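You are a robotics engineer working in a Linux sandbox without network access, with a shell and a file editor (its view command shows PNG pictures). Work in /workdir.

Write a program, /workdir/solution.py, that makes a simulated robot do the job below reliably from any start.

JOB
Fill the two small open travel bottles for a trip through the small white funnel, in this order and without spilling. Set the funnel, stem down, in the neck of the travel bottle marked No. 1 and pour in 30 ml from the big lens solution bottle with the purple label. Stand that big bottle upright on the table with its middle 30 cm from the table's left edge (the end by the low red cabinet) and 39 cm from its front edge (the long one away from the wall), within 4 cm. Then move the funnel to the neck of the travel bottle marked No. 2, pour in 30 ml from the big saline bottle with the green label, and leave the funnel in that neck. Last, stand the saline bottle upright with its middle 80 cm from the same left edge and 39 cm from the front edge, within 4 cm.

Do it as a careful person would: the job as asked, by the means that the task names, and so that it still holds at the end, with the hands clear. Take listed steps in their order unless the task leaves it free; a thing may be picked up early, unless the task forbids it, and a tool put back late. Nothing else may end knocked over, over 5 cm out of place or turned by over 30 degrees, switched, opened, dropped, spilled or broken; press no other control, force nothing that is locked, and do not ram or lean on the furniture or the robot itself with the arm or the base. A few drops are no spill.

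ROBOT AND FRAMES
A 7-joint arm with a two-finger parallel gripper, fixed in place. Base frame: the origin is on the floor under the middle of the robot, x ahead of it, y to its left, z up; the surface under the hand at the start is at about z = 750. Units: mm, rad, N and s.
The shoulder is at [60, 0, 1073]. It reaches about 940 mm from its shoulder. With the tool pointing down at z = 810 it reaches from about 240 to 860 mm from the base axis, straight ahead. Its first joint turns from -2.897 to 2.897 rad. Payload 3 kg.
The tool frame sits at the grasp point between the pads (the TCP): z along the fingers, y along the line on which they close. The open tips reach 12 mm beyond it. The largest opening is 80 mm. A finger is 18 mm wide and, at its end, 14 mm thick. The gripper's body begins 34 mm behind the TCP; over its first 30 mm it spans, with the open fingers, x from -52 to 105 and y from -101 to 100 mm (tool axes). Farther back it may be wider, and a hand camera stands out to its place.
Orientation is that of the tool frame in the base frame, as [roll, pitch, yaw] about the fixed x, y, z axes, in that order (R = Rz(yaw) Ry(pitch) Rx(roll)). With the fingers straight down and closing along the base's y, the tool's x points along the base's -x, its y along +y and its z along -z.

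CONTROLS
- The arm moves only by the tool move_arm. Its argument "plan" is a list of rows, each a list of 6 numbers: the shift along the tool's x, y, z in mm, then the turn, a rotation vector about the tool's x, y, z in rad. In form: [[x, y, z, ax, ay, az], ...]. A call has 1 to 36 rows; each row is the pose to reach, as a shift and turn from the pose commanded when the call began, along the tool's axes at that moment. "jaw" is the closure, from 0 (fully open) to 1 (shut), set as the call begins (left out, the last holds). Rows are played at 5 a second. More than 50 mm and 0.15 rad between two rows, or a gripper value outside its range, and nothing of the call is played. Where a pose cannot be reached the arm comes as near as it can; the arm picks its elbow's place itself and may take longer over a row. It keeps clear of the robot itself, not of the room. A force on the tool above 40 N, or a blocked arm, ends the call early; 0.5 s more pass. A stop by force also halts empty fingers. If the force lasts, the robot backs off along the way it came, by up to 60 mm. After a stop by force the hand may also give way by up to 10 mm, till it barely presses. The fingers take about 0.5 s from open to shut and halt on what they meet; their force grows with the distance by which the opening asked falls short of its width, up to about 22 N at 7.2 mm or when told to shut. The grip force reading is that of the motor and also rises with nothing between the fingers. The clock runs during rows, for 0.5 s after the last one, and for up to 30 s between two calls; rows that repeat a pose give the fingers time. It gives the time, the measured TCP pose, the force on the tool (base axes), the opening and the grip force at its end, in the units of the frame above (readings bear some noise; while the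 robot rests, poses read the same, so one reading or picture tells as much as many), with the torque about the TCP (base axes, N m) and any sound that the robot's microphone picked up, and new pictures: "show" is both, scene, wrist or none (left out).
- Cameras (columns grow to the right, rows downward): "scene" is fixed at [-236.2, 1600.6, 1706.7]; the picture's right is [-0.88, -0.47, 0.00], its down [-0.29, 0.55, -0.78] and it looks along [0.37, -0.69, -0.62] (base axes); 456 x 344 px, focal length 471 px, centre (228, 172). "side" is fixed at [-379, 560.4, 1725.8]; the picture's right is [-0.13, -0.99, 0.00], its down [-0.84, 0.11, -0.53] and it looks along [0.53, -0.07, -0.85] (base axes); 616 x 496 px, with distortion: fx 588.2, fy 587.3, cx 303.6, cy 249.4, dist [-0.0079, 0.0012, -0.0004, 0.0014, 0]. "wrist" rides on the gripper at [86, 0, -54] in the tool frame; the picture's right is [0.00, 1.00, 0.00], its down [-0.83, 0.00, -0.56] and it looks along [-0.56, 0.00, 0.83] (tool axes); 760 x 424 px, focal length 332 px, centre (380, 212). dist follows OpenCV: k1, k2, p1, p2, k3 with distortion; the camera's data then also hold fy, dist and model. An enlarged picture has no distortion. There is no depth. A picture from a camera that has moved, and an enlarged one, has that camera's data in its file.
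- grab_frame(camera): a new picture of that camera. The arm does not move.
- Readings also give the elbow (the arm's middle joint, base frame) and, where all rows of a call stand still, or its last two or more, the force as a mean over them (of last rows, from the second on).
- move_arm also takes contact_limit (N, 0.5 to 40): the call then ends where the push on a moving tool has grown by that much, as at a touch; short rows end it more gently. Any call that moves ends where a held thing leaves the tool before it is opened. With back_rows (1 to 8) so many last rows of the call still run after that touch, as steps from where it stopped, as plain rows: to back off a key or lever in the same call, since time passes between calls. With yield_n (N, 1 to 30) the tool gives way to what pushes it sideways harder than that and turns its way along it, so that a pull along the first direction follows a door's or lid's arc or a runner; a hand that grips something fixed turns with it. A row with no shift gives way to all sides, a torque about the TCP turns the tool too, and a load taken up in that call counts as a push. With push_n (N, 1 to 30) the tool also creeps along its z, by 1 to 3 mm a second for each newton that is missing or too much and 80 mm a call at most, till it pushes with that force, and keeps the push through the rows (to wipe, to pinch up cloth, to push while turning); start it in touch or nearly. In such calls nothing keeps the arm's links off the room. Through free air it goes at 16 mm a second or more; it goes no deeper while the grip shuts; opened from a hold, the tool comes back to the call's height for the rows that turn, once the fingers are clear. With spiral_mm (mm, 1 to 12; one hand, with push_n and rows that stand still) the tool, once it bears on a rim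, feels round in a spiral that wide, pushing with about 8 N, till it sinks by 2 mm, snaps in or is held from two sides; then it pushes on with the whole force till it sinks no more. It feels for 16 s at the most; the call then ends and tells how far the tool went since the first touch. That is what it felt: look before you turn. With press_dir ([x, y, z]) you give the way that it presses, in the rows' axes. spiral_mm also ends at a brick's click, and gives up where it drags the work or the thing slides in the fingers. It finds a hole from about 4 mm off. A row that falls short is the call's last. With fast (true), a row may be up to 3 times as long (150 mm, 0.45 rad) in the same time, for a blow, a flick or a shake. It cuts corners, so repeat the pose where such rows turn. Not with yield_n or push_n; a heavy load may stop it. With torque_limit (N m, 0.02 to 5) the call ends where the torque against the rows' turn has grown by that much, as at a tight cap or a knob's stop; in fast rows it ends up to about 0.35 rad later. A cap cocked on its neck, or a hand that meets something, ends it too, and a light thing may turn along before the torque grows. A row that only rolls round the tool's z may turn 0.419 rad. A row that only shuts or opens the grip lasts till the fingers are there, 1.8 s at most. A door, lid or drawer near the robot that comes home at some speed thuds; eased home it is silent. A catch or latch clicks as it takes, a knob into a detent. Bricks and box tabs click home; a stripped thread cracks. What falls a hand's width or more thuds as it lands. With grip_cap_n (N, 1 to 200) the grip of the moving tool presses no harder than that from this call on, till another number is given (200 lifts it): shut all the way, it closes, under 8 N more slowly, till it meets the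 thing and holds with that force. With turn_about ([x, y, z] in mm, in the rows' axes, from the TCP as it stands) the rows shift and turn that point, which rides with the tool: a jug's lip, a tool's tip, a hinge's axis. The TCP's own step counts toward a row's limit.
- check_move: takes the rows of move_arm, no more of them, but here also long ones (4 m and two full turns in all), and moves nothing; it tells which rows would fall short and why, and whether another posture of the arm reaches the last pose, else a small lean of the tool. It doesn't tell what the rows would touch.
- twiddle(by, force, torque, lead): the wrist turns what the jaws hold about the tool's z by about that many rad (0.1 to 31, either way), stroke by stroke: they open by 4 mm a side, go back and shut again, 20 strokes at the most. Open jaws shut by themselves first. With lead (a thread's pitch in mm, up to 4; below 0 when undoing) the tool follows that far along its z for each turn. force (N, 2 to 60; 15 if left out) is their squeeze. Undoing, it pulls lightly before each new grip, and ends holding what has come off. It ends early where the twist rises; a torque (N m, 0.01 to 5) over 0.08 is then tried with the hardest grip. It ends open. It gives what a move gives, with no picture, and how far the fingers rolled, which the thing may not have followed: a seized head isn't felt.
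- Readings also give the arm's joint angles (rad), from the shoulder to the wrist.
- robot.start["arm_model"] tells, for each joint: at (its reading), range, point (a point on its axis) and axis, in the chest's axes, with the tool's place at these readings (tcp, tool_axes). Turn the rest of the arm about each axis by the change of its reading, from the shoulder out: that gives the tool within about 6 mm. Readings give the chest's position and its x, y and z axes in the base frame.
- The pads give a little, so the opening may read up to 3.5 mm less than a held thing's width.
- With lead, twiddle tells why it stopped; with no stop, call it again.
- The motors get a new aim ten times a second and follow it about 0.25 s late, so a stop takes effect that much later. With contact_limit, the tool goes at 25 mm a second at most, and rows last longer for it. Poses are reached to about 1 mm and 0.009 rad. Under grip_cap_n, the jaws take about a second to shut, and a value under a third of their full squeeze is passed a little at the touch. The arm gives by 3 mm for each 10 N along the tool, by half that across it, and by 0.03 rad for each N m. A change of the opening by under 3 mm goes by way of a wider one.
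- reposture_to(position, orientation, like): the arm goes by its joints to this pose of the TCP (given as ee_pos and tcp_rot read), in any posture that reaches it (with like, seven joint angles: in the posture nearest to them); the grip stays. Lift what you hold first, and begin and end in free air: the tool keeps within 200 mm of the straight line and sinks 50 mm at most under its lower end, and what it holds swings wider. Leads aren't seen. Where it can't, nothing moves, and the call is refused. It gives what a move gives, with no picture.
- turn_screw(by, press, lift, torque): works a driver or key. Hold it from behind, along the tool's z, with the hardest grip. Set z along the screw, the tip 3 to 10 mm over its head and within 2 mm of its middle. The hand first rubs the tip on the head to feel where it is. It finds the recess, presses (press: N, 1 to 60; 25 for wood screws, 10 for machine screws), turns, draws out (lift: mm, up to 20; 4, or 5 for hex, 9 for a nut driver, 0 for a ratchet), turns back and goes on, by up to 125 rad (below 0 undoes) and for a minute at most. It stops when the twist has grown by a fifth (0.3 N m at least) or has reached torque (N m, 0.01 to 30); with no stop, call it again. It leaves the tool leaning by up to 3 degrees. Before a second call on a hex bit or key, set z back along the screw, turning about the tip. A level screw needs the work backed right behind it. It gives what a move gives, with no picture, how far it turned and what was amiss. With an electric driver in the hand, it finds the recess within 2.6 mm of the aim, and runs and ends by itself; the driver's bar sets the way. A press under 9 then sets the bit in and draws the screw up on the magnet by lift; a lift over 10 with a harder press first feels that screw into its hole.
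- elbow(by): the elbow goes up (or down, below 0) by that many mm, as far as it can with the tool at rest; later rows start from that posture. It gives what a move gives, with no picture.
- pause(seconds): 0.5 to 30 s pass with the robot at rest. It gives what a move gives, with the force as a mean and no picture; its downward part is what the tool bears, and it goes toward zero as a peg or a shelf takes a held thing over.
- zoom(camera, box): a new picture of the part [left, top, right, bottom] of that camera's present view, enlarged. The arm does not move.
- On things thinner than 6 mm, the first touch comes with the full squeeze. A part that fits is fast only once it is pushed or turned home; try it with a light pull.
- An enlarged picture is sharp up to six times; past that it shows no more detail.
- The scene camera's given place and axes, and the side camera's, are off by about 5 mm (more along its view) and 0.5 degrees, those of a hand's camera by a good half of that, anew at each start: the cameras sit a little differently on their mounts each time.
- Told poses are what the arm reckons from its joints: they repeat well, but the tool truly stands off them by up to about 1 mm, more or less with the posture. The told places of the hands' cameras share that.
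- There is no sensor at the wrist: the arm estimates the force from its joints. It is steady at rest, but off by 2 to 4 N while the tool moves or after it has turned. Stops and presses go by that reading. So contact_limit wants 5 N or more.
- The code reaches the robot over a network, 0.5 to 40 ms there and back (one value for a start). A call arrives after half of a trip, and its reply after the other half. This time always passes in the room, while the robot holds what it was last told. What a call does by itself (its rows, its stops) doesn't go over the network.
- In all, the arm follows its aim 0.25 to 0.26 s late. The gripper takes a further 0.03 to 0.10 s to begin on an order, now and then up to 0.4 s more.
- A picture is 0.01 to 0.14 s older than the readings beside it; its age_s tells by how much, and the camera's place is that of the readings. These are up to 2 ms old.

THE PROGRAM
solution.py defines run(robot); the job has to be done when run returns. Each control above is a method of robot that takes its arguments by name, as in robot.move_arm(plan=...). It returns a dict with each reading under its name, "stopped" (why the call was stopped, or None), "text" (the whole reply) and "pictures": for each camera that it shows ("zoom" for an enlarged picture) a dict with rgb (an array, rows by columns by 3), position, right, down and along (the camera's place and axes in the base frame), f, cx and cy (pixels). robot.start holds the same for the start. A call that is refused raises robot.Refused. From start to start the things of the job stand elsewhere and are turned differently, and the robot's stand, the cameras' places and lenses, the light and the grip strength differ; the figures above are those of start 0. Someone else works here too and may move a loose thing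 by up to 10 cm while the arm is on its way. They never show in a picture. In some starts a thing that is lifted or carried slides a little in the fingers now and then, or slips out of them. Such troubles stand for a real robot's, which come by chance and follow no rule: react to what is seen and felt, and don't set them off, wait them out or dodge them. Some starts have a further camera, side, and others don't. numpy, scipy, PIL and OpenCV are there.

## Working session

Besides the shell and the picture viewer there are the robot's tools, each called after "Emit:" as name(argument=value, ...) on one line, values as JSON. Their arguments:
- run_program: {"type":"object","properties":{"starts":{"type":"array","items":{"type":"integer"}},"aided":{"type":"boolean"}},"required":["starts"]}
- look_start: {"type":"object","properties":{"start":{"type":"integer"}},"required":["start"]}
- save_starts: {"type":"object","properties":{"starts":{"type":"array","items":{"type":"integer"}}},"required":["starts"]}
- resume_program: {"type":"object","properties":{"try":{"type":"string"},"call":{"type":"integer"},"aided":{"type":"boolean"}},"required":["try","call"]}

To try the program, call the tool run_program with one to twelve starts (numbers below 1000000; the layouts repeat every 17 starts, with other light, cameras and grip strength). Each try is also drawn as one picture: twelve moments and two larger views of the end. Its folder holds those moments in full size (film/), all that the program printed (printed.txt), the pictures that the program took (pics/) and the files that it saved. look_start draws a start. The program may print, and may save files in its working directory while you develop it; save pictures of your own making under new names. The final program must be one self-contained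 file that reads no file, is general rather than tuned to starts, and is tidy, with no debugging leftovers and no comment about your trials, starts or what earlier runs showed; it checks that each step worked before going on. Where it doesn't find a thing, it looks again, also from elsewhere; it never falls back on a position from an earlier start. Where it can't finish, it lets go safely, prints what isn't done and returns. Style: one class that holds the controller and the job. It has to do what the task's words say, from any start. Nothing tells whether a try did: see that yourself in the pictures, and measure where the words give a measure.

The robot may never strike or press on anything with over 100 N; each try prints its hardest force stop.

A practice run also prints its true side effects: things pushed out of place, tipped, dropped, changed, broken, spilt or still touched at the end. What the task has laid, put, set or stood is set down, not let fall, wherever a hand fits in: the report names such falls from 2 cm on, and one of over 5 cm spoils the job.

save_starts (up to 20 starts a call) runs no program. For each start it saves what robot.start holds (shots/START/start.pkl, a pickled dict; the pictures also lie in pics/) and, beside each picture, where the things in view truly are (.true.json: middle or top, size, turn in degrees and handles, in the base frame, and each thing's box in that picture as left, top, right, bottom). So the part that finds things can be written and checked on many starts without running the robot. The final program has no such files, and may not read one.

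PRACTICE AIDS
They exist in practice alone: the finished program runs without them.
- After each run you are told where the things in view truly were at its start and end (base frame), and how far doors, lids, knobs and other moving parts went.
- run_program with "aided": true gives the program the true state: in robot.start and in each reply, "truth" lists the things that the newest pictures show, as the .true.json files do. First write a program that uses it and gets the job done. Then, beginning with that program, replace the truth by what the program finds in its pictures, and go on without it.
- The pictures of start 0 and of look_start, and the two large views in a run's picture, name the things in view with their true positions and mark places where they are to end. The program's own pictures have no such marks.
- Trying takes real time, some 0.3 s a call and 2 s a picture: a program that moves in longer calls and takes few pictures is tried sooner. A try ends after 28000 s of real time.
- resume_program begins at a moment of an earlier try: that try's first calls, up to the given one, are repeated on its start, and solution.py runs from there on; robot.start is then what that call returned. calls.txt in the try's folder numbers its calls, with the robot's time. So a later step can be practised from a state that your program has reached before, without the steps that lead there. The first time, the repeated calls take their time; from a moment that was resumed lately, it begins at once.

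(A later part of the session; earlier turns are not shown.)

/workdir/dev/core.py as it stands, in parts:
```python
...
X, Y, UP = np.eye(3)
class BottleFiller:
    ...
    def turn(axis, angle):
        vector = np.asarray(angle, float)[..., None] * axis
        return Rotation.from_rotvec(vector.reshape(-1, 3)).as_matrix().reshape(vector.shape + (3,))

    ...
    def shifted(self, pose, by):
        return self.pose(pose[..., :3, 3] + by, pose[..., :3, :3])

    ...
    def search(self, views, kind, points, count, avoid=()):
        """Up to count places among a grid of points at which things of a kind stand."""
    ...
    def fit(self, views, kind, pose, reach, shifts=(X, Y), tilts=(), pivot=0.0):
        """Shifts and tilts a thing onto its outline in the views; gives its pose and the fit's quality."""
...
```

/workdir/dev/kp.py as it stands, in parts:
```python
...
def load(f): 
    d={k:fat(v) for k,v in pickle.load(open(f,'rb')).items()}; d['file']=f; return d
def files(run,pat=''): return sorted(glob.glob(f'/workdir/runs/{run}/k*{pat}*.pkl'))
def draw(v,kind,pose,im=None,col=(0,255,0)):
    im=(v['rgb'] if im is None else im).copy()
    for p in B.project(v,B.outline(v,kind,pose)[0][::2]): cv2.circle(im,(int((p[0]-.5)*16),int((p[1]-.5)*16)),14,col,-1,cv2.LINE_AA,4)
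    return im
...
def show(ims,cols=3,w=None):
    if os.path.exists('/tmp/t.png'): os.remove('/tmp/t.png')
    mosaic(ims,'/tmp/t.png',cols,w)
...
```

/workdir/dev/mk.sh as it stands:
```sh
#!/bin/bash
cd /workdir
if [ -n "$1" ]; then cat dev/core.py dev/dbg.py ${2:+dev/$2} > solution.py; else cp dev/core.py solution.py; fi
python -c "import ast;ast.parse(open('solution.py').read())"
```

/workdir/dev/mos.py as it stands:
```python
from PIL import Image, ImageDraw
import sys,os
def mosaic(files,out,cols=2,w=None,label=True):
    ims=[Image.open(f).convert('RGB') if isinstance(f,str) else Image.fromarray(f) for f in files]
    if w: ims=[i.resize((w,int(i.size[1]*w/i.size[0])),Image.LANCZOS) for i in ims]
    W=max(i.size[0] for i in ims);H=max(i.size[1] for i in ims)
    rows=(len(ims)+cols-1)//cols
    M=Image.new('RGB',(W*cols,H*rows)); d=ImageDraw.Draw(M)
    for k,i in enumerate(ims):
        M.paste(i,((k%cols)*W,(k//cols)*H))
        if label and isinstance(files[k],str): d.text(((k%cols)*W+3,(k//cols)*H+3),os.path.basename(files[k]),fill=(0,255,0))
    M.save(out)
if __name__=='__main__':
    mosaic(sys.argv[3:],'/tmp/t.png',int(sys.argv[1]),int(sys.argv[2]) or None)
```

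```bash
cd /workdir; dev/py <<'E'
import re,glob,numpy as np
rows=[]
for f in sorted(glob.glob('/workdir/runs/0[234]*/log.txt')):
    run=int(f.split('/')[-2][:3])
    if run not in (24,25,35,40): continue
    fill=None; amt=None
    for l in open(f):
        m=re.search(r'\] pour .* amount ([\d.]+)',l)
        if m: amt=float(m[1])
        m=re.search(r'FILL ([-\d.]+) given',l)
        if m:
            v=float(m[1])
            if amt is not None and fill is not None: rows.append((fill,amt,v-fill,v))
            fill=v; amt=None
R=np.array(rows)
for lo,hi in ((-1,5),(5,15),(15,20),(20,23),(23,25),(25,27),(27,28),(28,28.6),(28.6,29.2)):
    r=R[(R[:,0]>=lo)&(R[:,0]<hi)]
    print(lo,hi,len(r),'aim %.1f got mean %.1f sd %.1f min %.1f max %.1f'%(r[:,1].mean(),r[:,2].mean(),r[:,2].std(),r[:,2].min(),r[:,2].max()),'ends top',np.sort(r[:,3])[-5:])
from kp import *
ims=[]
for run,n in (('040_start108',64),('040_start114',61),('040_start103',None),('040_start104',None)):
    F=[load(f) for f in files(run,'fit_small')]
    d=[x for x in F if x['n']==n][0] if n else [x for x in F if x['held']=='funnel'][1]
    ims.append(draw(d['view'],'small',d['after'],draw(d['view'],'small',d['before'],col=(255,0,0))))
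show(ims,2,760)
E
grep -h -A2 "ENTER True" runs/0{24,35,40}_*/log.txt | grep "fit small" | awk '{print $7}' | sort -n | tr '\n' ' '
```

```text
-1 5 59 aim 16.3 got mean 17.1 sd 3.1 min 10.6 max 26.4 ends top [20.6 20.8 24.1 24.1 26.4]
5 15 14 aim 9.5 got mean 10.2 sd 2.0 min 5.5 max 13.2 ends top [24.4 24.8 25.1 26.9 27.7]
15 20 41 aim 7.1 got mean 6.4 sd 1.7 min 2.6 max 10.6 ends top [26.5 26.5 27.  27.1 27.7]
20 23 17 aim 5.0 got mean 4.5 sd 1.3 min 1.9 max 6.4 ends top [27.8 28.2 28.4 28.4 28.9]
23 25 30 aim 3.8 got mean 3.6 sd 0.9 min 1.4 max 4.8 ends top [28.9 29.  29.1 29.2 29.4]
25 27 26 aim 2.8 got mean 2.3 sd 0.9 min 0.7 max 4.1 ends top [29.2 29.2 29.5 29.7 30.4]
27 28 32 aim 2.0 got mean 1.6 sd 1.0 min 0.4 max 4.5 ends top [30.3 30.8 30.9 31.  32.1]
28 28.6 22 aim 1.6 got mean 1.3 sd 0.8 min 0.4 max 4.1 ends top [30.3 30.4 30.5 30.6 32.2]
28.6 29.2 23 aim 1.3 got mean 0.9 sd 0.7 min -0.5 max 2.4 ends top [30.2 30.9 31.  31.1 31.4]
0.29 0.31 0.32 0.33 0.34 0.34 0.34 0.36 0.36 0.37 0.37 0.39 0.41 0.41 0.42 0.42 0.42 0.44 0.44 0.47 0.48 0.48 0.49 0.49 0.49 0.49 0.50 0.50 0.50 0.51 0.51 0.52 0.52 0.52 0.52 0.53 0.53 0.54 0.54 0.54 0.55 0.55 0.55 0.56 0.56 0.56 0.56 0.56 0.57 0.57 0.58 0.58 0.59 0.59 0.60 0.61 0.62 
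```

View /tmp/t.png

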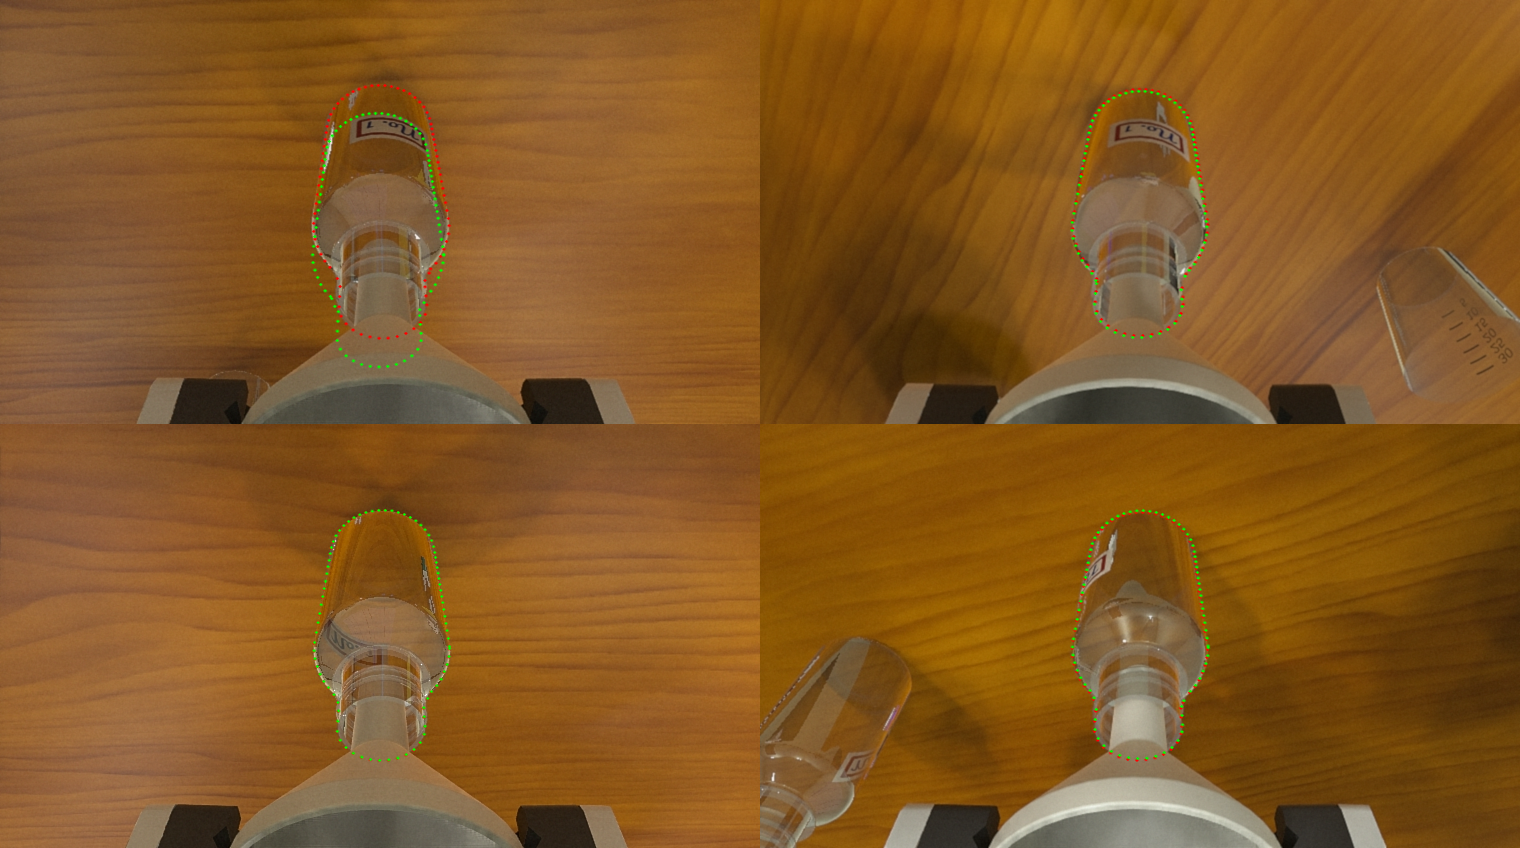

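```bash
cd /workdir; grep -A14 "pour \[" runs/040_start106/log.txt | grep -E "pour|held|FILL|rec" | sed -n 20,34p | cut -c1-180; dev/py <<'E'
from kp import *
import re
res=[]
for log in sorted(glob.glob('/workdir/runs/0[234]*/log.txt')):
    run=log.split('/')[-2]
    if int(run[:3]) not in (24,35,40): continue
    ns=[int(l[1:].split()[0])+2 for l in open(log) if 'ENTER True' in l]
    for f in files(run,'fit_small'):
        if pickle.load(open(f,'rb'))['n'] not in ns: continue
        d=load(f); v=d['view']; B.table=d['table']; p=d['before']
        near,qn=B.fit([v],'small',p,2); far,qf=B.fit([v],'small',p,6.5)
        neg=[]
        for a in np.arange(8)*np.pi/4+.3:
            for r in (14,30):
                neg.append(B.fit([v],'small',B.shifted(p,r*B.turn(UP,a)[:,0]),2)[1])
        res.append((qn,np.linalg.norm((near-p)[:3,3]),qf,np.linalg.norm((far-p)[:3,3]),max(neg[::2]),max(neg[1::2])))
R=np.array(res); print(len(R)); print(R[np.argsort(R[:,0])][:10]); print('max',R.max(0)); print('neg14',np.sort(R[:,4])[-10:],'neg30',np.sort(R[:,5])[-10:])
E
```

```text
[116 238s] FILL 29.0 given 29.0
[116 238s] pour [330. -60.] 1.0 vol 260.1 amount 1.2 offset 1.72
[119 249s] held big q 86 86 86 87 66 86 42 23 grip [-86.2  -0.4   4.3] swing -0.0 d 0.7 tilt 73.1 | err [ 1.2 -1.2 -0.8] 73
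[124 263s]   rec 2.1:80.2 3.1:82.5 3.3:82.5 3.6:82.5 4.2:78.1 model 1.2
[127 269s] held big q 81 81 81 80 69 58 40 57 grip [-86.4  -0.1   3.9] swing 0.2 d 0.5 tilt 10.3 | err [ 0.6 -1.  -0.8] 10
[128 269s] FILL 30.0 given 30.0
[130 273s] held big q 67 67 67 67 57 68 35 49 grip [-86.3   0.4   2.6] swing 1.0 d 1.4 tilt 0.6 | err [-0.1 -1.2 -0.2] 0
[132 276s] held big q 77 77 76 77 61 77 31 44 grip [-86.3   0.    3. ] swing 0.8 d 0.5 tilt 0.2 | err [ 0.6 -1.9  0.3] 0
[195 371s] pour [75. 45.] -1.0 vol 349.0 amount 16.3 offset 1.55
[198 382s] held big q 82 69 88 67 88 57 45 27 grip [-85.4   0.2  13.2] swing -6.7 d 11.9 tilt 60.2 | err [ 1.3  0.9 -0.7] 61
[203 399s]   rec 2.1:72.0 3.1:76.3 3.4:76.3 7.6:76.3 8.2:71.6 model 16.2
[206 405s] held big q 91 91 76 91 77 87 58 45 grip [-85.5   1.2  11. ] swing -5.5 d 2.4 tilt 10.6 | err [ 1.3  0.8 -0.5] 10
[207 405s] FILL 26.4 given 26.4
[207 405s] pour [75. 45.] -1.0 vol 322.6 amount 2.6 offset 0.69
[210 416s] held big q 89 89 89 82 77 64 44 26 grip [-85.5   0.9  10.6] swing -5.3 d 0.5 tilt 67.7 | err [ 1.1 -0.3 -0.3] 67
57
[[0.29 0.66 0.29 0.65 0.2  0.18]
 [0.31 0.91 0.31 0.8  0.16 0.14]
 [0.32 0.36 0.32 0.35 0.19 0.19]
 [0.33 0.54 0.34 9.33 0.17 0.13]
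 [0.33 0.4  0.33 0.37 0.12 0.16]
 [0.34 0.23 0.34 0.24 0.22 0.16]
 [0.36 0.11 0.36 0.05 0.24 0.17]
 [0.36 0.32 0.36 0.35 0.23 0.16]
 [0.37 0.98 0.37 1.03 0.27 0.19]
 [0.37 0.27 0.37 0.27 0.2  0.15]]
max [0.62 1.22 0.62 9.33 0.34 0.28]
neg14 [0.27 0.28 0.29 0.29 0.3  0.3  0.3  0.31 0.32 0.34] neg30 [0.2  0.21 0.21 0.22 0.22 0.22 0.22 0.22 0.23 0.28]
```

```bash
cd /workdir; for d in runs/0{20,22,24,40}_start*; do n=$(grep -E "truth (travel bottle|dosing cup|lens solution bottle|saline bottle|small funnel) \[" $d/log.txt | awk '{print $4}' | sort | uniq -c | awk '{printf $2":"$1" "}'); echo "$d $n"; done | head -50; grep -h "truth" runs/040_start103/log.txt | head -20
```

```text
runs/020_start21 travel:8 
runs/020_start26 lens:1 small:3 
runs/020_start27 dosing:1 small:2 
runs/020_start28 small:2 
runs/020_start29 dosing:1 small:3 travel:1 
runs/020_start30 dosing:1 small:2 travel:2 
runs/020_start31 dosing:1 saline:1 small:2 
runs/020_start32 dosing:1 small:2 travel:2 
runs/020_start33 dosing:1 small:2 travel:4 
runs/020_start34 dosing:1 travel:10 
runs/022_start35 dosing:1 saline:1 small:2 
runs/022_start36 small:2 
runs/022_start37 small:2 
runs/022_start38 small:2 
runs/022_start39 small:2 
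runs/022_start40 dosing:1 small:2 
runs/022_start41 small:2 
runs/022_start42 dosing:1 small:2 
runs/022_start43 small:2 
runs/022_start44 small:2 
runs/024_start37 small:2 
runs/024_start43 small:2 
runs/024_start44 small:2 
runs/024_start45 small:2 
runs/024_start46 small:2 
runs/024_start47 small:2 
runs/024_start48 small:2 
runs/024_start49 dosing:1 small:2 
runs/024_start50 small:2 
runs/024_start51 small:2 
runs/040_start103 small:2 
runs/040_start104 small:2 
runs/040_start105 small:2 
runs/040_start106 small:2 
runs/040_start107 small:2 
runs/040_start108 small:2 
runs/040_start109 dosing:1 small:2 
runs/040_start110 dosing:1 small:2 
runs/040_start111 dosing:1 small:2 
runs/040_start112 dosing:1 small:2 
runs/040_start113 dosing:1 small:2 
runs/040_start114 small:2 
[9 13s]   truth microfibre cloth [697. 284. 753.] yaw None tilt None
[24 47s]   truth waste beaker [894. 434. 797.] yaw -45.0 tilt 0
[64 95s]   truth small funnel [281. 612. 833.] yaw -48.0 tilt 1
[154 319s]   truth artificial flower pot [ 304. 1144.  848.] yaw -45.0 tilt 0
[201 384s]   truth small funnel [418. 497. 833.] yaw -65.0 tilt 1
[206 395s]   truth kitchen scale [890. 176. 759.] yaw -45.0 tilt 0
```

```bash
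cd /workdir; dev/mk.sh; python3 - <<'E'
import ast,re
src=open('solution.py').read(); t=ast.parse(src)
print('lines',src.count('\n'),'max len',max(map(len,src.splitlines())))
print('top',[ (type(n).__name__,getattr(n,'name','')) for n in t.body])
cls=[n for n in t.body if isinstance(n,ast.ClassDef)][0]
attrs={n.attr for n in ast.walk(t) if isinstance(n,ast.Attribute) and isinstance(n.ctx,ast.Load)}
names={n.id for n in ast.walk(t) if isinstance(n,ast.Name) and isinstance(n.ctx,ast.Load)}
for n in cls.body:
    if isinstance(n,ast.FunctionDef):
        if n.name not in attrs and n.name!='__init__': print('unused method',n.name)
        st={x.id for x in ast.walk(n) if isinstance(x,ast.Name) and isinstance(x.ctx,ast.Store)}|{a.arg for a in n.args.args}
        ld={x.id for x in ast.walk(n) if isinstance(x,ast.Name) and isinstance(x.ctx,ast.Load)}
        u=st-ld-{'_','self'}
        if u: print(n.name,'unused',u)
    elif isinstance(n,ast.Assign):
        for x in ast.walk(n):
            if isinstance(x,ast.Name) and isinstance(x.ctx,ast.Store) and x.id.isupper() and x.id not in attrs: print('unused const',x.id)
for n in ast.walk(t):
    if isinstance(n,(ast.Import,ast.ImportFrom)):
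        for a in n.names:
            if (a.asname or a.name) not in names: print('unused import',a.name)
print([l.strip() for l in src.splitlines() if re.search(r'open\(|truth|pickle|print\(|trial|start \d|debug',l)])
E
```

```text
lines 1392 max len 120
top [('Expr', ''), ('Import', ''), ('ImportFrom', ''), ('Import', ''), ('Import', ''), ('ImportFrom', ''), ('ImportFrom', ''), ('ImportFrom', ''), ('Assign', ''), ('ClassDef', 'BottleFiller'), ('FunctionDef', 'run')]
['trials = np.zeros((31 * 31, len(x)))', 'trials[:, :2] = list(product(np.linspace(-extent, extent, 31), repeat=2))', 'x = trials[strength(trials).argmax()]', 'print("Not done:", "; ".join(self.undone() or ["the last look at the table"]))', 'print("Setback:", trouble)']
```

```bash
cd /workdir; for d in runs/020_start{29,30,32,33} runs/022_start35; do echo == $d; grep -E "truth (travel bottle|lens solution bottle|saline bottle) \[" $d/log.txt | cut -c1-120; done; sed -i 's/trials = np.zeros((31 \* 31, len(x)))/grid = np.zeros((31 * 31, len(x)))/; s/trials\[:, :2\] = list/grid[:, :2] = list/; s/x = trials\[strength(trials).argmax()\]/x = grid[strength(grid).argmax()]/' dev/core.py; grep -n "trials\|grid = np.zeros\|grid\[:, :2\]\|x = grid" dev/core.py; dev/mk.sh; python3 -m py_compile solution.py && cmp solution.py dev/core.py && echo clean; rm -rf __pycache__
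```

```text
== runs/020_start29
[181 215s]   truth travel bottle [534. 104. 790.] yaw 19.0 tilt 0
== runs/020_start30
[254 409s]   truth travel bottle [577. 103. 790.] yaw 136.0 tilt 0
[256 411s]   truth travel bottle [580. 101. 790.] yaw 136.0 tilt 0
== runs/020_start32
[195 222s]   truth travel bottle [ 675. -141.  790.] yaw 149.0 tilt 0
[872 1080s]   truth travel bottle [ 519. -314.  790.] yaw 69.0 tilt 0
== runs/020_start33
[222 254s]   truth travel bottle [533. 175. 790.] yaw -102.0 tilt 0
[676 741s]   truth travel bottle [536. 178. 790.] yaw -102.0 tilt 0
[868 950s]   truth travel bottle [538. 181. 790.] yaw -101.0 tilt 0
[1229 1336s]   truth travel bottle [539. 184. 790.] yaw -101.0 tilt 0
== runs/022_start35
[261 489s]   truth saline bottle [534. 466. 828.] yaw -135.0 tilt 0
660:                grid = np.zeros((31 * 31, len(x)))
661:                grid[:, :2] = list(product(np.linspace(-extent, extent, 31), repeat=2))
662:                x = grid[strength(grid).argmax()]
clean
```

```bash
cd /workdir; md5sum solution.py
```

```text
34e7da1780956cf5cf481953212c7cf7  solution.py
```

Emit:
run_program(starts=[115,116,117,118,119,120,121,122,123,124,125,126], aided=false)

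```text
start 115: the program ran to its end; ended at 547 s after 269 calls; force stops 0; side effects: none; picture: runs/041_start115/film.png
truly, at the start (base frame, mm): small funnel middle [410.0, 150.0, 782.0], turned -90.0 degrees; travel bottle middle [574.0, 102.0, 790.0], turned 136.0 degrees; lens solution bottle middle [563.0, 302.0, 828.0], turned -17.0 degrees; table top [715.0, 230.0, 750.0], turned -90.0 degrees; travel bottle middle [586.0, 40.0, 790.0], turned -90.0 degrees; saline bottle middle [511.0, -61.0, 828.0], turned 108.0 degrees; dosing cup middle [410.0, 150.0, 771.0], turned -90.0 degrees
truly, at the end (base frame, mm): small funnel middle [586.0, 40.0, 833.0], turned -120.0 degrees; travel bottle middle [574.0, 102.0, 790.0], turned 136.0 degrees; lens solution bottle middle [655.0, 401.0, 828.0], turned -3.0 degrees; table top [715.0, 230.0, 750.0], turned -90.0 degrees; travel bottle middle [586.0, 40.0, 790.0], turned -90.0 degrees; saline bottle middle [655.0, -99.0, 828.0], turned 60.0 degrees; dosing cup middle [410.0, 150.0, 771.0], turned -90.0 degrees; travel bottle cap middle [886.0, 60.0, 761.0], turned -90.0 degrees
truly, parts that move: lens solution bottle flip lid turns from 0 (shut) to 150 (open) degrees: -0 at the start, -0 to -0 on the way, -0 at the end; saline bottle flip lid turns from 0 (shut) to 150 (open) degrees: -0 at the start, -0 to -0 on the way, -0 at the end

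start 116: the program ran to its end; ended at 661 s after 347 calls; force stops 0; side effects: none; picture: runs/041_start116/film.png
truly, at the start (base frame, mm): small funnel middle [410.0, 100.0, 782.0], turned -90.0 degrees; travel bottle middle [530.0, 227.0, 790.0], turned -160.0 degrees; lens solution bottle middle [491.0, 320.0, 828.0], turned -90.0 degrees; table top [715.0, 180.0, 750.0], turned -90.0 degrees; travel bottle middle [517.0, 32.0, 790.0], turned 32.0 degrees; saline bottle middle [466.0, -85.0, 828.0], turned -5.0 degrees; dosing cup middle [410.0, 100.0, 771.0], turned -90.0 degrees
truly, at the end (base frame, mm): small funnel middle [517.0, 32.0, 833.0], turned -178.0 degrees; travel bottle middle [530.0, 227.0, 790.0], turned -160.0 degrees; lens solution bottle middle [656.0, 355.0, 828.0], turned -36.0 degrees; table top [715.0, 180.0, 750.0], turned -90.0 degrees; travel bottle middle [517.0, 32.0, 790.0], turned 32.0 degrees; saline bottle middle [655.0, -145.0, 828.0], turned -57.0 degrees; dosing cup middle [410.0, 100.0, 771.0], turned -90.0 degrees; travel bottle cap middle [811.0, 10.0, 761.0], turned -90.0 degrees; lens solution bottle flip lid middle [811.0, 150.0, 771.0], turned to -0.0 degrees (shut 0.0, open 150.0); travel bottle cap middle [811.0, -70.0, 761.0], turned -90.0 degrees; lens solution bottle cap middle [811.0, 150.0, 759.0], turned -90.0 degrees; saline bottle flip lid middle [811.0, 229.0, 771.0], turned to -0.0 degrees (shut 0.0, open 150.0); saline bottle cap middle [811.0, 230.0, 759.0], turned -90.0 degrees
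truly, parts that move: lens solution bottle flip lid turns from 0 (shut) to 150 (open) degrees: -0 at the start, -0 to -0 on the way, -0 at the end; saline bottle flip lid turns from 0 (shut) to 150 (open) degrees: -0 at the start, -0 to -0 on the way, -0 at the end
Setback: the lens solution bottle has slid too far in the fingers

start 117: the program ran to its end; ended at 529 s after 264 calls; force stops 0; side effects: none; picture: runs/041_start117/film.png
truly, at the start (base frame, mm): small funnel middle [431.0, -148.0, 782.0], turned -135.0 degrees; travel bottle middle [672.0, -139.0, 790.0], turned 150.0 degrees; lens solution bottle middle [756.0, -26.0, 828.0], turned 158.0 degrees; table top [704.0, -307.0, 750.0], turned -135.0 degrees; travel bottle middle [516.0, -312.0, 790.0], turned 69.0 degrees; saline bottle middle [387.0, -347.0, 828.0], turned -176.0 degrees; dosing cup middle [431.0, -148.0, 771.0], turned -135.0 degrees
truly, at the end (base frame, mm): small funnel middle [516.0, -312.0, 833.0], turned -170.0 degrees; travel bottle middle [672.0, -139.0, 790.0], turned 150.0 degrees; lens solution bottle middle [781.0, -145.0, 828.0], turned 137.0 degrees; table top [704.0, -307.0, 750.0], turned -135.0 degrees; travel bottle middle [516.0, -312.0, 790.0], turned 70.0 degrees; saline bottle middle [429.0, -498.0, 828.0], turned 123.0 degrees; dosing cup middle [431.0, -148.0, 771.0], turned -135.0 degrees; travel bottle cap middle [708.0, -552.0, 761.0], turned -135.0 degrees
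truly, parts that move: saline bottle flip lid turns from 0 (shut) to 150 (open) degrees: -0 at the start, -0 to -0 on the way, -0 at the end; lens solution bottle flip lid turns from 0 (shut) to 150 (open) degrees: -0 at the start, -0 to -0 on the way, -0 at the end

start 118: the program ran to its end; ended at 499 s after 259 calls; force stops 0; side effects: none; picture: runs/041_start118/film.png
truly, at the start (base frame, mm): small funnel middle [410.0, 200.0, 782.0], turned -90.0 degrees; travel bottle middle [531.0, 172.0, 790.0], turned -103.0 degrees; lens solution bottle middle [541.0, 361.0, 828.0], turned 140.0 degrees; table top [715.0, 280.0, 750.0], turned -90.0 degrees; travel bottle middle [531.0, 38.0, 790.0], turned -83.0 degrees; saline bottle middle [501.0, -143.0, 828.0], turned 95.0 degrees; dosing cup middle [410.0, 200.0, 771.0], turned -90.0 degrees
truly, at the end (base frame, mm): small funnel middle [531.0, 38.0, 833.0], turned -112.0 degrees; travel bottle middle [531.0, 172.0, 790.0], turned -102.0 degrees; lens solution bottle middle [655.0, 453.0, 828.0], turned -179.0 degrees; table top [715.0, 280.0, 750.0], turned -90.0 degrees; travel bottle middle [531.0, 38.0, 790.0], turned -82.0 degrees; saline bottle middle [655.0, -47.0, 828.0], turned 84.0 degrees; dosing cup middle [410.0, 200.0, 771.0], turned -90.0 degrees; travel bottle cap middle [850.0, 79.0, 761.0], turned -90.0 degrees; lens solution bottle flip lid middle [850.0, 219.0, 771.0], turned to -0.0 degrees (shut 0.0, open 150.0); lens solution bottle cap middle [850.0, 219.0, 759.0], turned -90.0 degrees; travel bottle cap middle [850.0, -1.0, 761.0], turned -90.0 degrees; saline bottle flip lid middle [850.0, 299.0, 771.0], turned to -0.0 degrees (shut 0.0,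 open 150.0)
truly, parts that move: lens solution bottle flip lid turns from 0 (shut) to 150 (open) degrees: -0 at the start, -0 to -0 on the way, -0 at the end; saline bottle flip lid turns from 0 (shut) to 150 (open) degrees: -0 at the start, -0 to -0 on the way, -0 at the end

start 119: the program ran to its end; ended at 717 s after 357 calls; force stops 0; side effects: none; picture: runs/041_start119/film.png
truly, at the start (base frame, mm): small funnel middle [184.0, 467.0, 782.0], turned -45.0 degrees; travel bottle middle [277.0, 598.0, 790.0], turned 99.0 degrees; lens solution bottle middle [188.0, 655.0, 828.0], turned 118.0 degrees; table top [343.0, 739.0, 750.0], turned -45.0 degrees; travel bottle middle [328.0, 519.0, 790.0], turned 16.0 degrees; saline bottle middle [487.0, 280.0, 828.0], turned 48.0 degrees; dosing cup middle [184.0, 467.0, 771.0], turned -45.0 degrees
truly, at the end (base frame, mm): small funnel middle [328.0, 519.0, 833.0], turned 15.0 degrees; travel bottle middle [277.0, 598.0, 790.0], turned 99.0 degrees; lens solution bottle middle [180.0, 820.0, 828.0], turned 146.0 degrees; table top [343.0, 739.0, 750.0], turned -45.0 degrees; travel bottle middle [328.0, 519.0, 790.0], turned 15.0 degrees; saline bottle middle [533.0, 467.0, 828.0], turned -7.0 degrees; dosing cup middle [184.0, 467.0, 771.0], turned -45.0 degrees; travel bottle cap middle [577.0, 695.0, 761.0], turned -45.0 degrees; lens solution bottle flip lid middle [478.0, 794.0, 771.0], turned to -0.0 degrees (shut 0.0, open 150.0); lens solution bottle cap middle [478.0, 794.0, 759.0], turned -45.0 degrees; travel bottle cap middle [634.0, 639.0, 761.0], turned -45.0 degrees
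truly, parts that move: saline bottle flip lid turns from 0 (shut) to 150 (open) degrees: -0 at the start, -0 to -0 on the way, -0 at the end; lens solution bottle flip lid turns from 0 (shut) to 150 (open) degrees: -0 at the start, -0 to -0 on the way, -0 at the end
Setback: the arm was stopped: stopped in row 14: the held thing left the tool; the commanded pose is now the measured one
Setback: the lens solution bottle has slid too far in the fingers

start 120: the program ran to its end; ended at 846 s after 453 calls; force stops 0; side effects: none; picture: runs/041_start120/film.png
truly, at the start (base frame, mm): small funnel middle [184.0, 467.0, 782.0], turned -45.0 degrees; travel bottle middle [281.0, 612.0, 790.0], turned -79.0 degrees; lens solution bottle middle [104.0, 765.0, 828.0], turned 132.0 degrees; table top [343.0, 739.0, 750.0], turned -45.0 degrees; travel bottle middle [418.0, 497.0, 790.0], turned 115.0 degrees; saline bottle middle [490.0, 336.0, 828.0], turned -127.0 degrees; dosing cup middle [184.0, 467.0, 771.0], turned -45.0 degrees
truly, at the end (base frame, mm): small funnel middle [418.0, 498.0, 833.0], turned 25.0 degrees; travel bottle middle [281.0, 612.0, 790.0], turned -78.0 degrees; lens solution bottle middle [178.0, 821.0, 828.0], turned 165.0 degrees; table top [343.0, 739.0, 750.0], turned -45.0 degrees; travel bottle middle [418.0, 498.0, 790.0], turned 115.0 degrees; saline bottle middle [533.0, 471.0, 828.0], turned -125.0 degrees; dosing cup middle [184.0, 467.0, 771.0], turned -45.0 degrees; travel bottle cap middle [586.0, 742.0, 761.0], turned -45.0 degrees
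truly, parts that move: saline bottle flip lid turns from 0 (shut) to 150 (open) degrees: -0 at the start, -0 to -0 on the way, -0 at the end; lens solution bottle flip lid turns from 0 (shut) to 150 (open) degrees: -0 at the start, -0 to -0 on the way, -0 at the end
Setback: the travel bottle No. 1 is not where it was
Setback: the lens solution bottle is not seen in the fingers
Setback: the lens solution bottle has slid too far in the fingers
Setback: the saline bottle has slid too far in the fingers

start 121: the program ran to its end; ended at 562 s after 292 calls; force stops 0; side effects: none; picture: runs/041_start121/film.png
truly, at the start (base frame, mm): small funnel middle [219.0, 431.0, 782.0], turned -45.0 degrees; travel bottle middle [328.0, 508.0, 790.0], turned 5.0 degrees; lens solution bottle middle [213.0, 644.0, 828.0], turned 38.0 degrees; table top [378.0, 704.0, 750.0], turned -45.0 degrees; travel bottle middle [419.0, 443.0, 790.0], turned 155.0 degrees; saline bottle middle [492.0, 284.0, 828.0], turned 83.0 degrees; dosing cup middle [219.0, 431.0, 771.0], turned -45.0 degrees
truly, at the end (base frame, mm): small funnel middle [419.0, 442.0, 837.0], turned -10.0 degrees; travel bottle middle [328.0, 508.0, 790.0], turned 5.0 degrees; lens solution bottle middle [214.0, 785.0, 828.0], turned 62.0 degrees; table top [378.0, 704.0, 750.0], turned -45.0 degrees; travel bottle middle [419.0, 442.0, 790.0], turned 155.0 degrees; saline bottle middle [565.0, 431.0, 828.0], turned 41.0 degrees; dosing cup middle [219.0, 431.0, 771.0], turned -45.0 degrees; travel bottle cap middle [613.0, 698.0, 761.0], turned -45.0 degrees; travel bottle cap middle [670.0, 641.0, 761.0], turned -45.0 degrees; lens solution bottle flip lid middle [514.0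, 797.0, 771.0], turned to -0.0 degrees (shut 0.0, open 150.0)
truly, parts that move: saline bottle flip lid turns from 0 (shut) to 150 (open) degrees: -0 at the start, -0 to -0 on the way, -0 at the end; lens solution bottle flip lid turns from 0 (shut) to 150 (open) degrees: -0 at the start, -0 to -0 on the way, -0 at the end

start 122: the program ran to its end; ended at 479 s after 248 calls; force stops 0; side effects: none; picture: runs/041_start122/film.png
truly, at the start (base frame, mm): small funnel middle [184.0, 467.0, 782.0], turned -45.0 degrees; travel bottle middle [186.0, 630.0, 790.0], turned 20.0 degrees; lens solution bottle middle [87.0, 682.0, 828.0], turned -45.0 degrees; table top [343.0, 739.0, 750.0], turned -45.0 degrees; travel bottle middle [283.0, 528.0, 790.0], turned 169.0 degrees; saline bottle middle [395.0, 332.0, 828.0], turned 54.0 degrees; dosing cup middle [184.0, 467.0, 771.0], turned -45.0 degrees
truly, at the end (base frame, mm): small funnel middle [283.0, 528.0, 837.0], turned 154.0 degrees; travel bottle middle [186.0, 630.0, 790.0], turned 19.0 degrees; lens solution bottle middle [182.0, 818.0, 828.0], turned -29.0 degrees; table top [343.0, 739.0, 750.0], turned -45.0 degrees; travel bottle middle [283.0, 528.0, 790.0], turned 169.0 degrees; saline bottle middle [533.0, 464.0, 828.0], turned 14.0 degrees; dosing cup middle [184.0, 467.0, 771.0], turned -45.0 degrees; travel bottle cap middle [533.0, 689.0, 761.0], turned -45.0 degrees; travel bottle cap middle [589.0, 632.0, 761.0], turned -45.0 degrees; lens solution bottle flip lid middle [433.0, 788.0, 771.0], turned to -0.0 degrees (shut 0.0, open 150.0); lens solution bottle cap middle [434.0, 788.0, 759.0], turned -45.0 degrees; saline bottle flip lid middle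 [378.0, 844.0, 771.0], turned to -0.0 degrees (shut 0.0, open 150.0); saline bottle cap middle [377.0, 844.0, 759.0], turned -45.0 degrees
truly, parts that move: saline bottle flip lid turns from 0 (shut) to 150 (open) degrees: -0 at the start, -0 to -0 on the way, -0 at the end; lens solution bottle flip lid turns from 0 (shut) to 150 (open) degrees: -0 at the start, -0 to -0 on the way, -0 at the end

start 123: the program ran to its end; ended at 532 s after 264 calls; force stops 0; side effects: none; picture: runs/041_start123/film.png
truly, at the start (base frame, mm): small funnel middle [410.0, 200.0, 782.0], turned -90.0 degrees; travel bottle middle [550.0, 224.0, 790.0], turned -90.0 degrees; lens solution bottle middle [533.0, 489.0, 828.0], turned 121.0 degrees; table top [715.0, 280.0, 750.0], turned -90.0 degrees; travel bottle middle [547.0, 167.0, 790.0], turned -165.0 degrees; saline bottle middle [475.0, 59.0, 828.0], turned -17.0 degrees; dosing cup middle [410.0, 200.0, 771.0], turned -90.0 degrees
truly, at the end (base frame, mm): small funnel middle [547.0, 167.0, 833.0], turned -135.0 degrees; travel bottle middle [550.0, 224.0, 790.0], turned -90.0 degrees; lens solution bottle middle [656.0, 454.0, 828.0], turned 127.0 degrees; table top [715.0, 280.0, 750.0], turned -90.0 degrees; travel bottle middle [547.0, 167.0, 790.0], turned -165.0 degrees; saline bottle middle [654.0, -47.0, 828.0], turned -74.0 degrees; dosing cup middle [410.0, 200.0, 771.0], turned -90.0 degrees; travel bottle cap middle [850.0, 84.0, 761.0], turned -90.0 degrees; lens solution bottle flip lid middle [850.0, 224.0, 771.0], turned to -0.0 degrees (shut 0.0, open 150.0); lens solution bottle cap middle [850.0, 224.0, 759.0], turned -90.0 degrees; travel bottle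 cap middle [850.0, 4.0, 761.0], turned -90.0 degrees; saline bottle flip lid middle [850.0, 303.0, 771.0], turned to -0.0 degrees (shut 0.0, open 150.0)
truly, parts that move: lens solution bottle flip lid turns from 0 (shut) to 150 (open) degrees: -0 at the start, -0 to -0 on the way, -0 at the end; saline bottle flip lid turns from 0 (shut) to 150 (open) degrees: -0 at the start, -0 to -0 on the way, -0 at the end

start 124: the program ran to its end; ended at 552 s after 278 calls; force stops 0; side effects: none; picture: runs/041_start124/film.png
truly, at the start (base frame, mm): small funnel middle [410.0, 100.0, 782.0], turned -90.0 degrees; travel bottle middle [562.0, 87.0, 790.0], turned 84.0 degrees; lens solution bottle middle [563.0, 342.0, 828.0], turned 113.0 degrees; table top [715.0, 180.0, 750.0], turned -90.0 degrees; travel bottle middle [570.0, 12.0, 790.0], turned -59.0 degrees; saline bottle middle [542.0, -150.0, 828.0], turned -64.0 degrees; dosing cup middle [410.0, 100.0, 771.0], turned -90.0 degrees
truly, at the end (base frame, mm): small funnel middle [570.0, 12.0, 833.0], turned 151.0 degrees; travel bottle middle [562.0, 87.0, 790.0], turned 84.0 degrees; lens solution bottle middle [656.0, 353.0, 828.0], turned 115.0 degrees; table top [715.0, 180.0, 750.0], turned -90.0 degrees; travel bottle middle [570.0, 12.0, 790.0], turned -59.0 degrees; saline bottle middle [658.0, -145.0, 828.0], turned -104.0 degrees; dosing cup middle [410.0, 100.0, 771.0], turned -90.0 degrees; travel bottle cap middle [874.0, 10.0, 761.0], turned -90.0 degrees; travel bottle cap middle [874.0, -70.0, 761.0], turned -90.0 degrees; lens solution bottle flip lid middle [874.0, 150.0, 771.0], turned to -0.0 degrees (shut 0.0, open 150.0); lens solution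 bottle cap middle [874.0, 150.0, 759.0], turned -90.0 degrees
truly, parts that move: lens solution bottle flip lid turns from 0 (shut) to 150 (open) degrees: -0 at the start, -0 to -0 on the way, -0 at the end; saline bottle flip lid turns from 0 (shut) to 150 (open) degrees: -0 at the start, -0 to -0 on the way, -0 at the end

start 125: the program ran to its end; ended at 558 s after 281 calls; force stops 0; side effects: none; picture: runs/041_start125/film.png
truly, at the start (base frame, mm): small funnel middle [219.0, 431.0, 782.0], turned -45.0 degrees; travel bottle middle [354.0, 480.0, 790.0], turned 123.0 degrees; lens solution bottle middle [177.0, 639.0, 828.0], turned -126.0 degrees; table top [378.0, 704.0, 750.0], turned -45.0 degrees; travel bottle middle [467.0, 364.0, 790.0], turned 30.0 degrees; saline bottle middle [588.0, 198.0, 828.0], turned 64.0 degrees; dosing cup middle [219.0, 431.0, 771.0], turned -45.0 degrees
truly, at the end (base frame, mm): small funnel middle [466.0, 364.0, 837.0], turned -71.0 degrees; travel bottle middle [354.0, 480.0, 790.0], turned 123.0 degrees; lens solution bottle middle [214.0, 785.0, 828.0], turned -111.0 degrees; table top [378.0, 704.0, 750.0], turned -45.0 degrees; travel bottle middle [467.0, 364.0, 790.0], turned 30.0 degrees; saline bottle middle [565.0, 431.0, 828.0], turned 77.0 degrees; dosing cup middle [219.0, 431.0, 771.0], turned -45.0 degrees; travel bottle cap middle [577.0, 663.0, 761.0], turned -45.0 degrees; travel bottle cap middle [634.0, 606.0, 761.0], turned -45.0 degrees; lens solution bottle flip lid middle [478.0, 762.0, 771.0], turned to -0.0 degrees (shut 0.0, open 150.0); lens solution bottle cap middle [478.0, 762.0, 759.0], turned -45.0 degrees; saline bottle flip lid middle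 [422.0, 818.0, 771.0], turned to -0.0 degrees (shut 0.0, open 150.0); saline bottle cap middle [422.0, 818.0, 759.0], turned -45.0 degrees
truly, parts that move: saline bottle flip lid turns from 0 (shut) to 150 (open) degrees: -0 at the start, -0 to -0 on the way, -0 at the end; lens solution bottle flip lid turns from 0 (shut) to 150 (open) degrees: -0 at the start, -0 to -0 on the way, -0 at the end; kitchen scale tare button slides from 0 (shut) to 2 (open) mm: -0 at the start, -0 to -0 on the way, -0 at the end

start 126: the program ran to its end; ended at 526 s after 265 calls; force stops 0; side effects: none; picture: runs/041_start126/film.png
truly, at the start (base frame, mm): small funnel middle [184.0, 467.0, 782.0], turned -45.0 degrees; travel bottle middle [336.0, 523.0, 790.0], turned -3.0 degrees; lens solution bottle middle [214.0, 602.0, 828.0], turned 114.0 degrees; table top [343.0, 739.0, 750.0], turned -45.0 degrees; travel bottle middle [413.0, 431.0, 790.0], turned 90.0 degrees; saline bottle middle [448.0, 312.0, 828.0], turned 155.0 degrees; dosing cup middle [184.0, 467.0, 771.0], turned -45.0 degrees
truly, at the end (base frame, mm): small funnel middle [413.0, 432.0, 836.0], turned -114.0 degrees; travel bottle middle [336.0, 522.0, 790.0], turned -4.0 degrees; lens solution bottle middle [179.0, 820.0, 828.0], turned 160.0 degrees; table top [343.0, 739.0, 750.0], turned -45.0 degrees; travel bottle middle [413.0, 431.0, 790.0], turned 90.0 degrees; saline bottle middle [538.0, 470.0, 828.0], turned 123.0 degrees; dosing cup middle [184.0, 467.0, 771.0], turned -45.0 degrees; lens solution bottle flip lid middle [490.0, 782.0, 771.0], turned to -0.0 degrees (shut 0.0, open 150.0); travel bottle cap middle [590.0, 683.0, 761.0], turned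 -45.0 degrees; lens solution bottle cap middle [491.0, 782.0, 759.0], turned -45.0 degrees; travel bottle cap middle [646.0, 626.0, 761.0], turned -45.0 degrees; saline bottle flip lid middle [434.0, 838.0, 771.0], turned to -0.0 degrees (shut 0.0, open 150.0); saline bottle cap middle [434.0, 839.0, 759.0], turned -45.0 degrees
truly, parts that move: saline bottle flip lid turns from 0 (shut) to 150 (open) degrees: -0 at the start, -0 to -0 on the way, -0 at the end; lens solution bottle flip lid turns from 0 (shut) to 150 (open) degrees: -0 at the start, -0 to -0 on the way, -0 at the end
```

```bash
cd /workdir; ls runs/041_start115/pics | head -8; ls runs/041_start115/pics | grep -c png; grep -cE "grab_frame|zoom" runs/041_start115/calls.txt; ls runs/041_start115; cat runs/041_start115/pics/$(ls runs/041_start115/pics | grep zoom.json | tail -1); echo; cat dev/pic.py | head -20
```

```text
000_scene.json
000_scene.png
000_side.json
000_side.png
000_wrist.json
000_wrist.png
001_wrist.json
001_wrist.png
96
93
calls.txt
film
film.png
pics
printed.txt
solution.py
{"position": [629.6, -262.2, 1064.7], "right": [0.8618, -0.5071, 0.0069], "down": [-0.3448, -0.5959, -0.7253], "along": [0.372, 0.6227, -0.6884], "f": 1211.9, "cx": 1032.4, "cy": 117.0, "age_s": 0.031}
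import json, numpy as np, cv2
from PIL import Image
def load(path):
    path=path.replace('.png','')
    d=json.load(open(path+'.json'))
    for k in ('position','right','down','along','dist'):
        if k in d: d[k]=np.array(d[k],float)
    d['rgb']=np.array(Image.open(path+'.png').convert('RGB')); return d
def proj(c,P):
    d=np.asarray(P,float)-c['position']; z=d@c['along']
    return np.stack([c['cx']+c['f']*(d@c['right'])/z,c['cy']+c.get('fy',c['f'])*(d@c['down'])/z],-1)
def sample(c,P):
    uv=(proj(c,P)-0.5).astype(np.float32)
    return cv2.remap(c['rgb'],uv[...,0],uv[...,1],cv2.INTER_CUBIC)
def upright(c,xy,r,z0,z1,k):
    d=np.r_[np.array(xy)-c['position'][:2],0]; d/=np.linalg.norm(d); t=np.cross(d,[0,0,1])
    s=np.arange(-r,r,1/k); z=np.arange(z1,z0,-1/k)
    P=np.r_[xy,750]+s[None,:,None]*t+z[:,None,None]*np.array([0,0,1.])
    return sample(c,P)
def grid(im,r,z0,z1,k,st=10):
```

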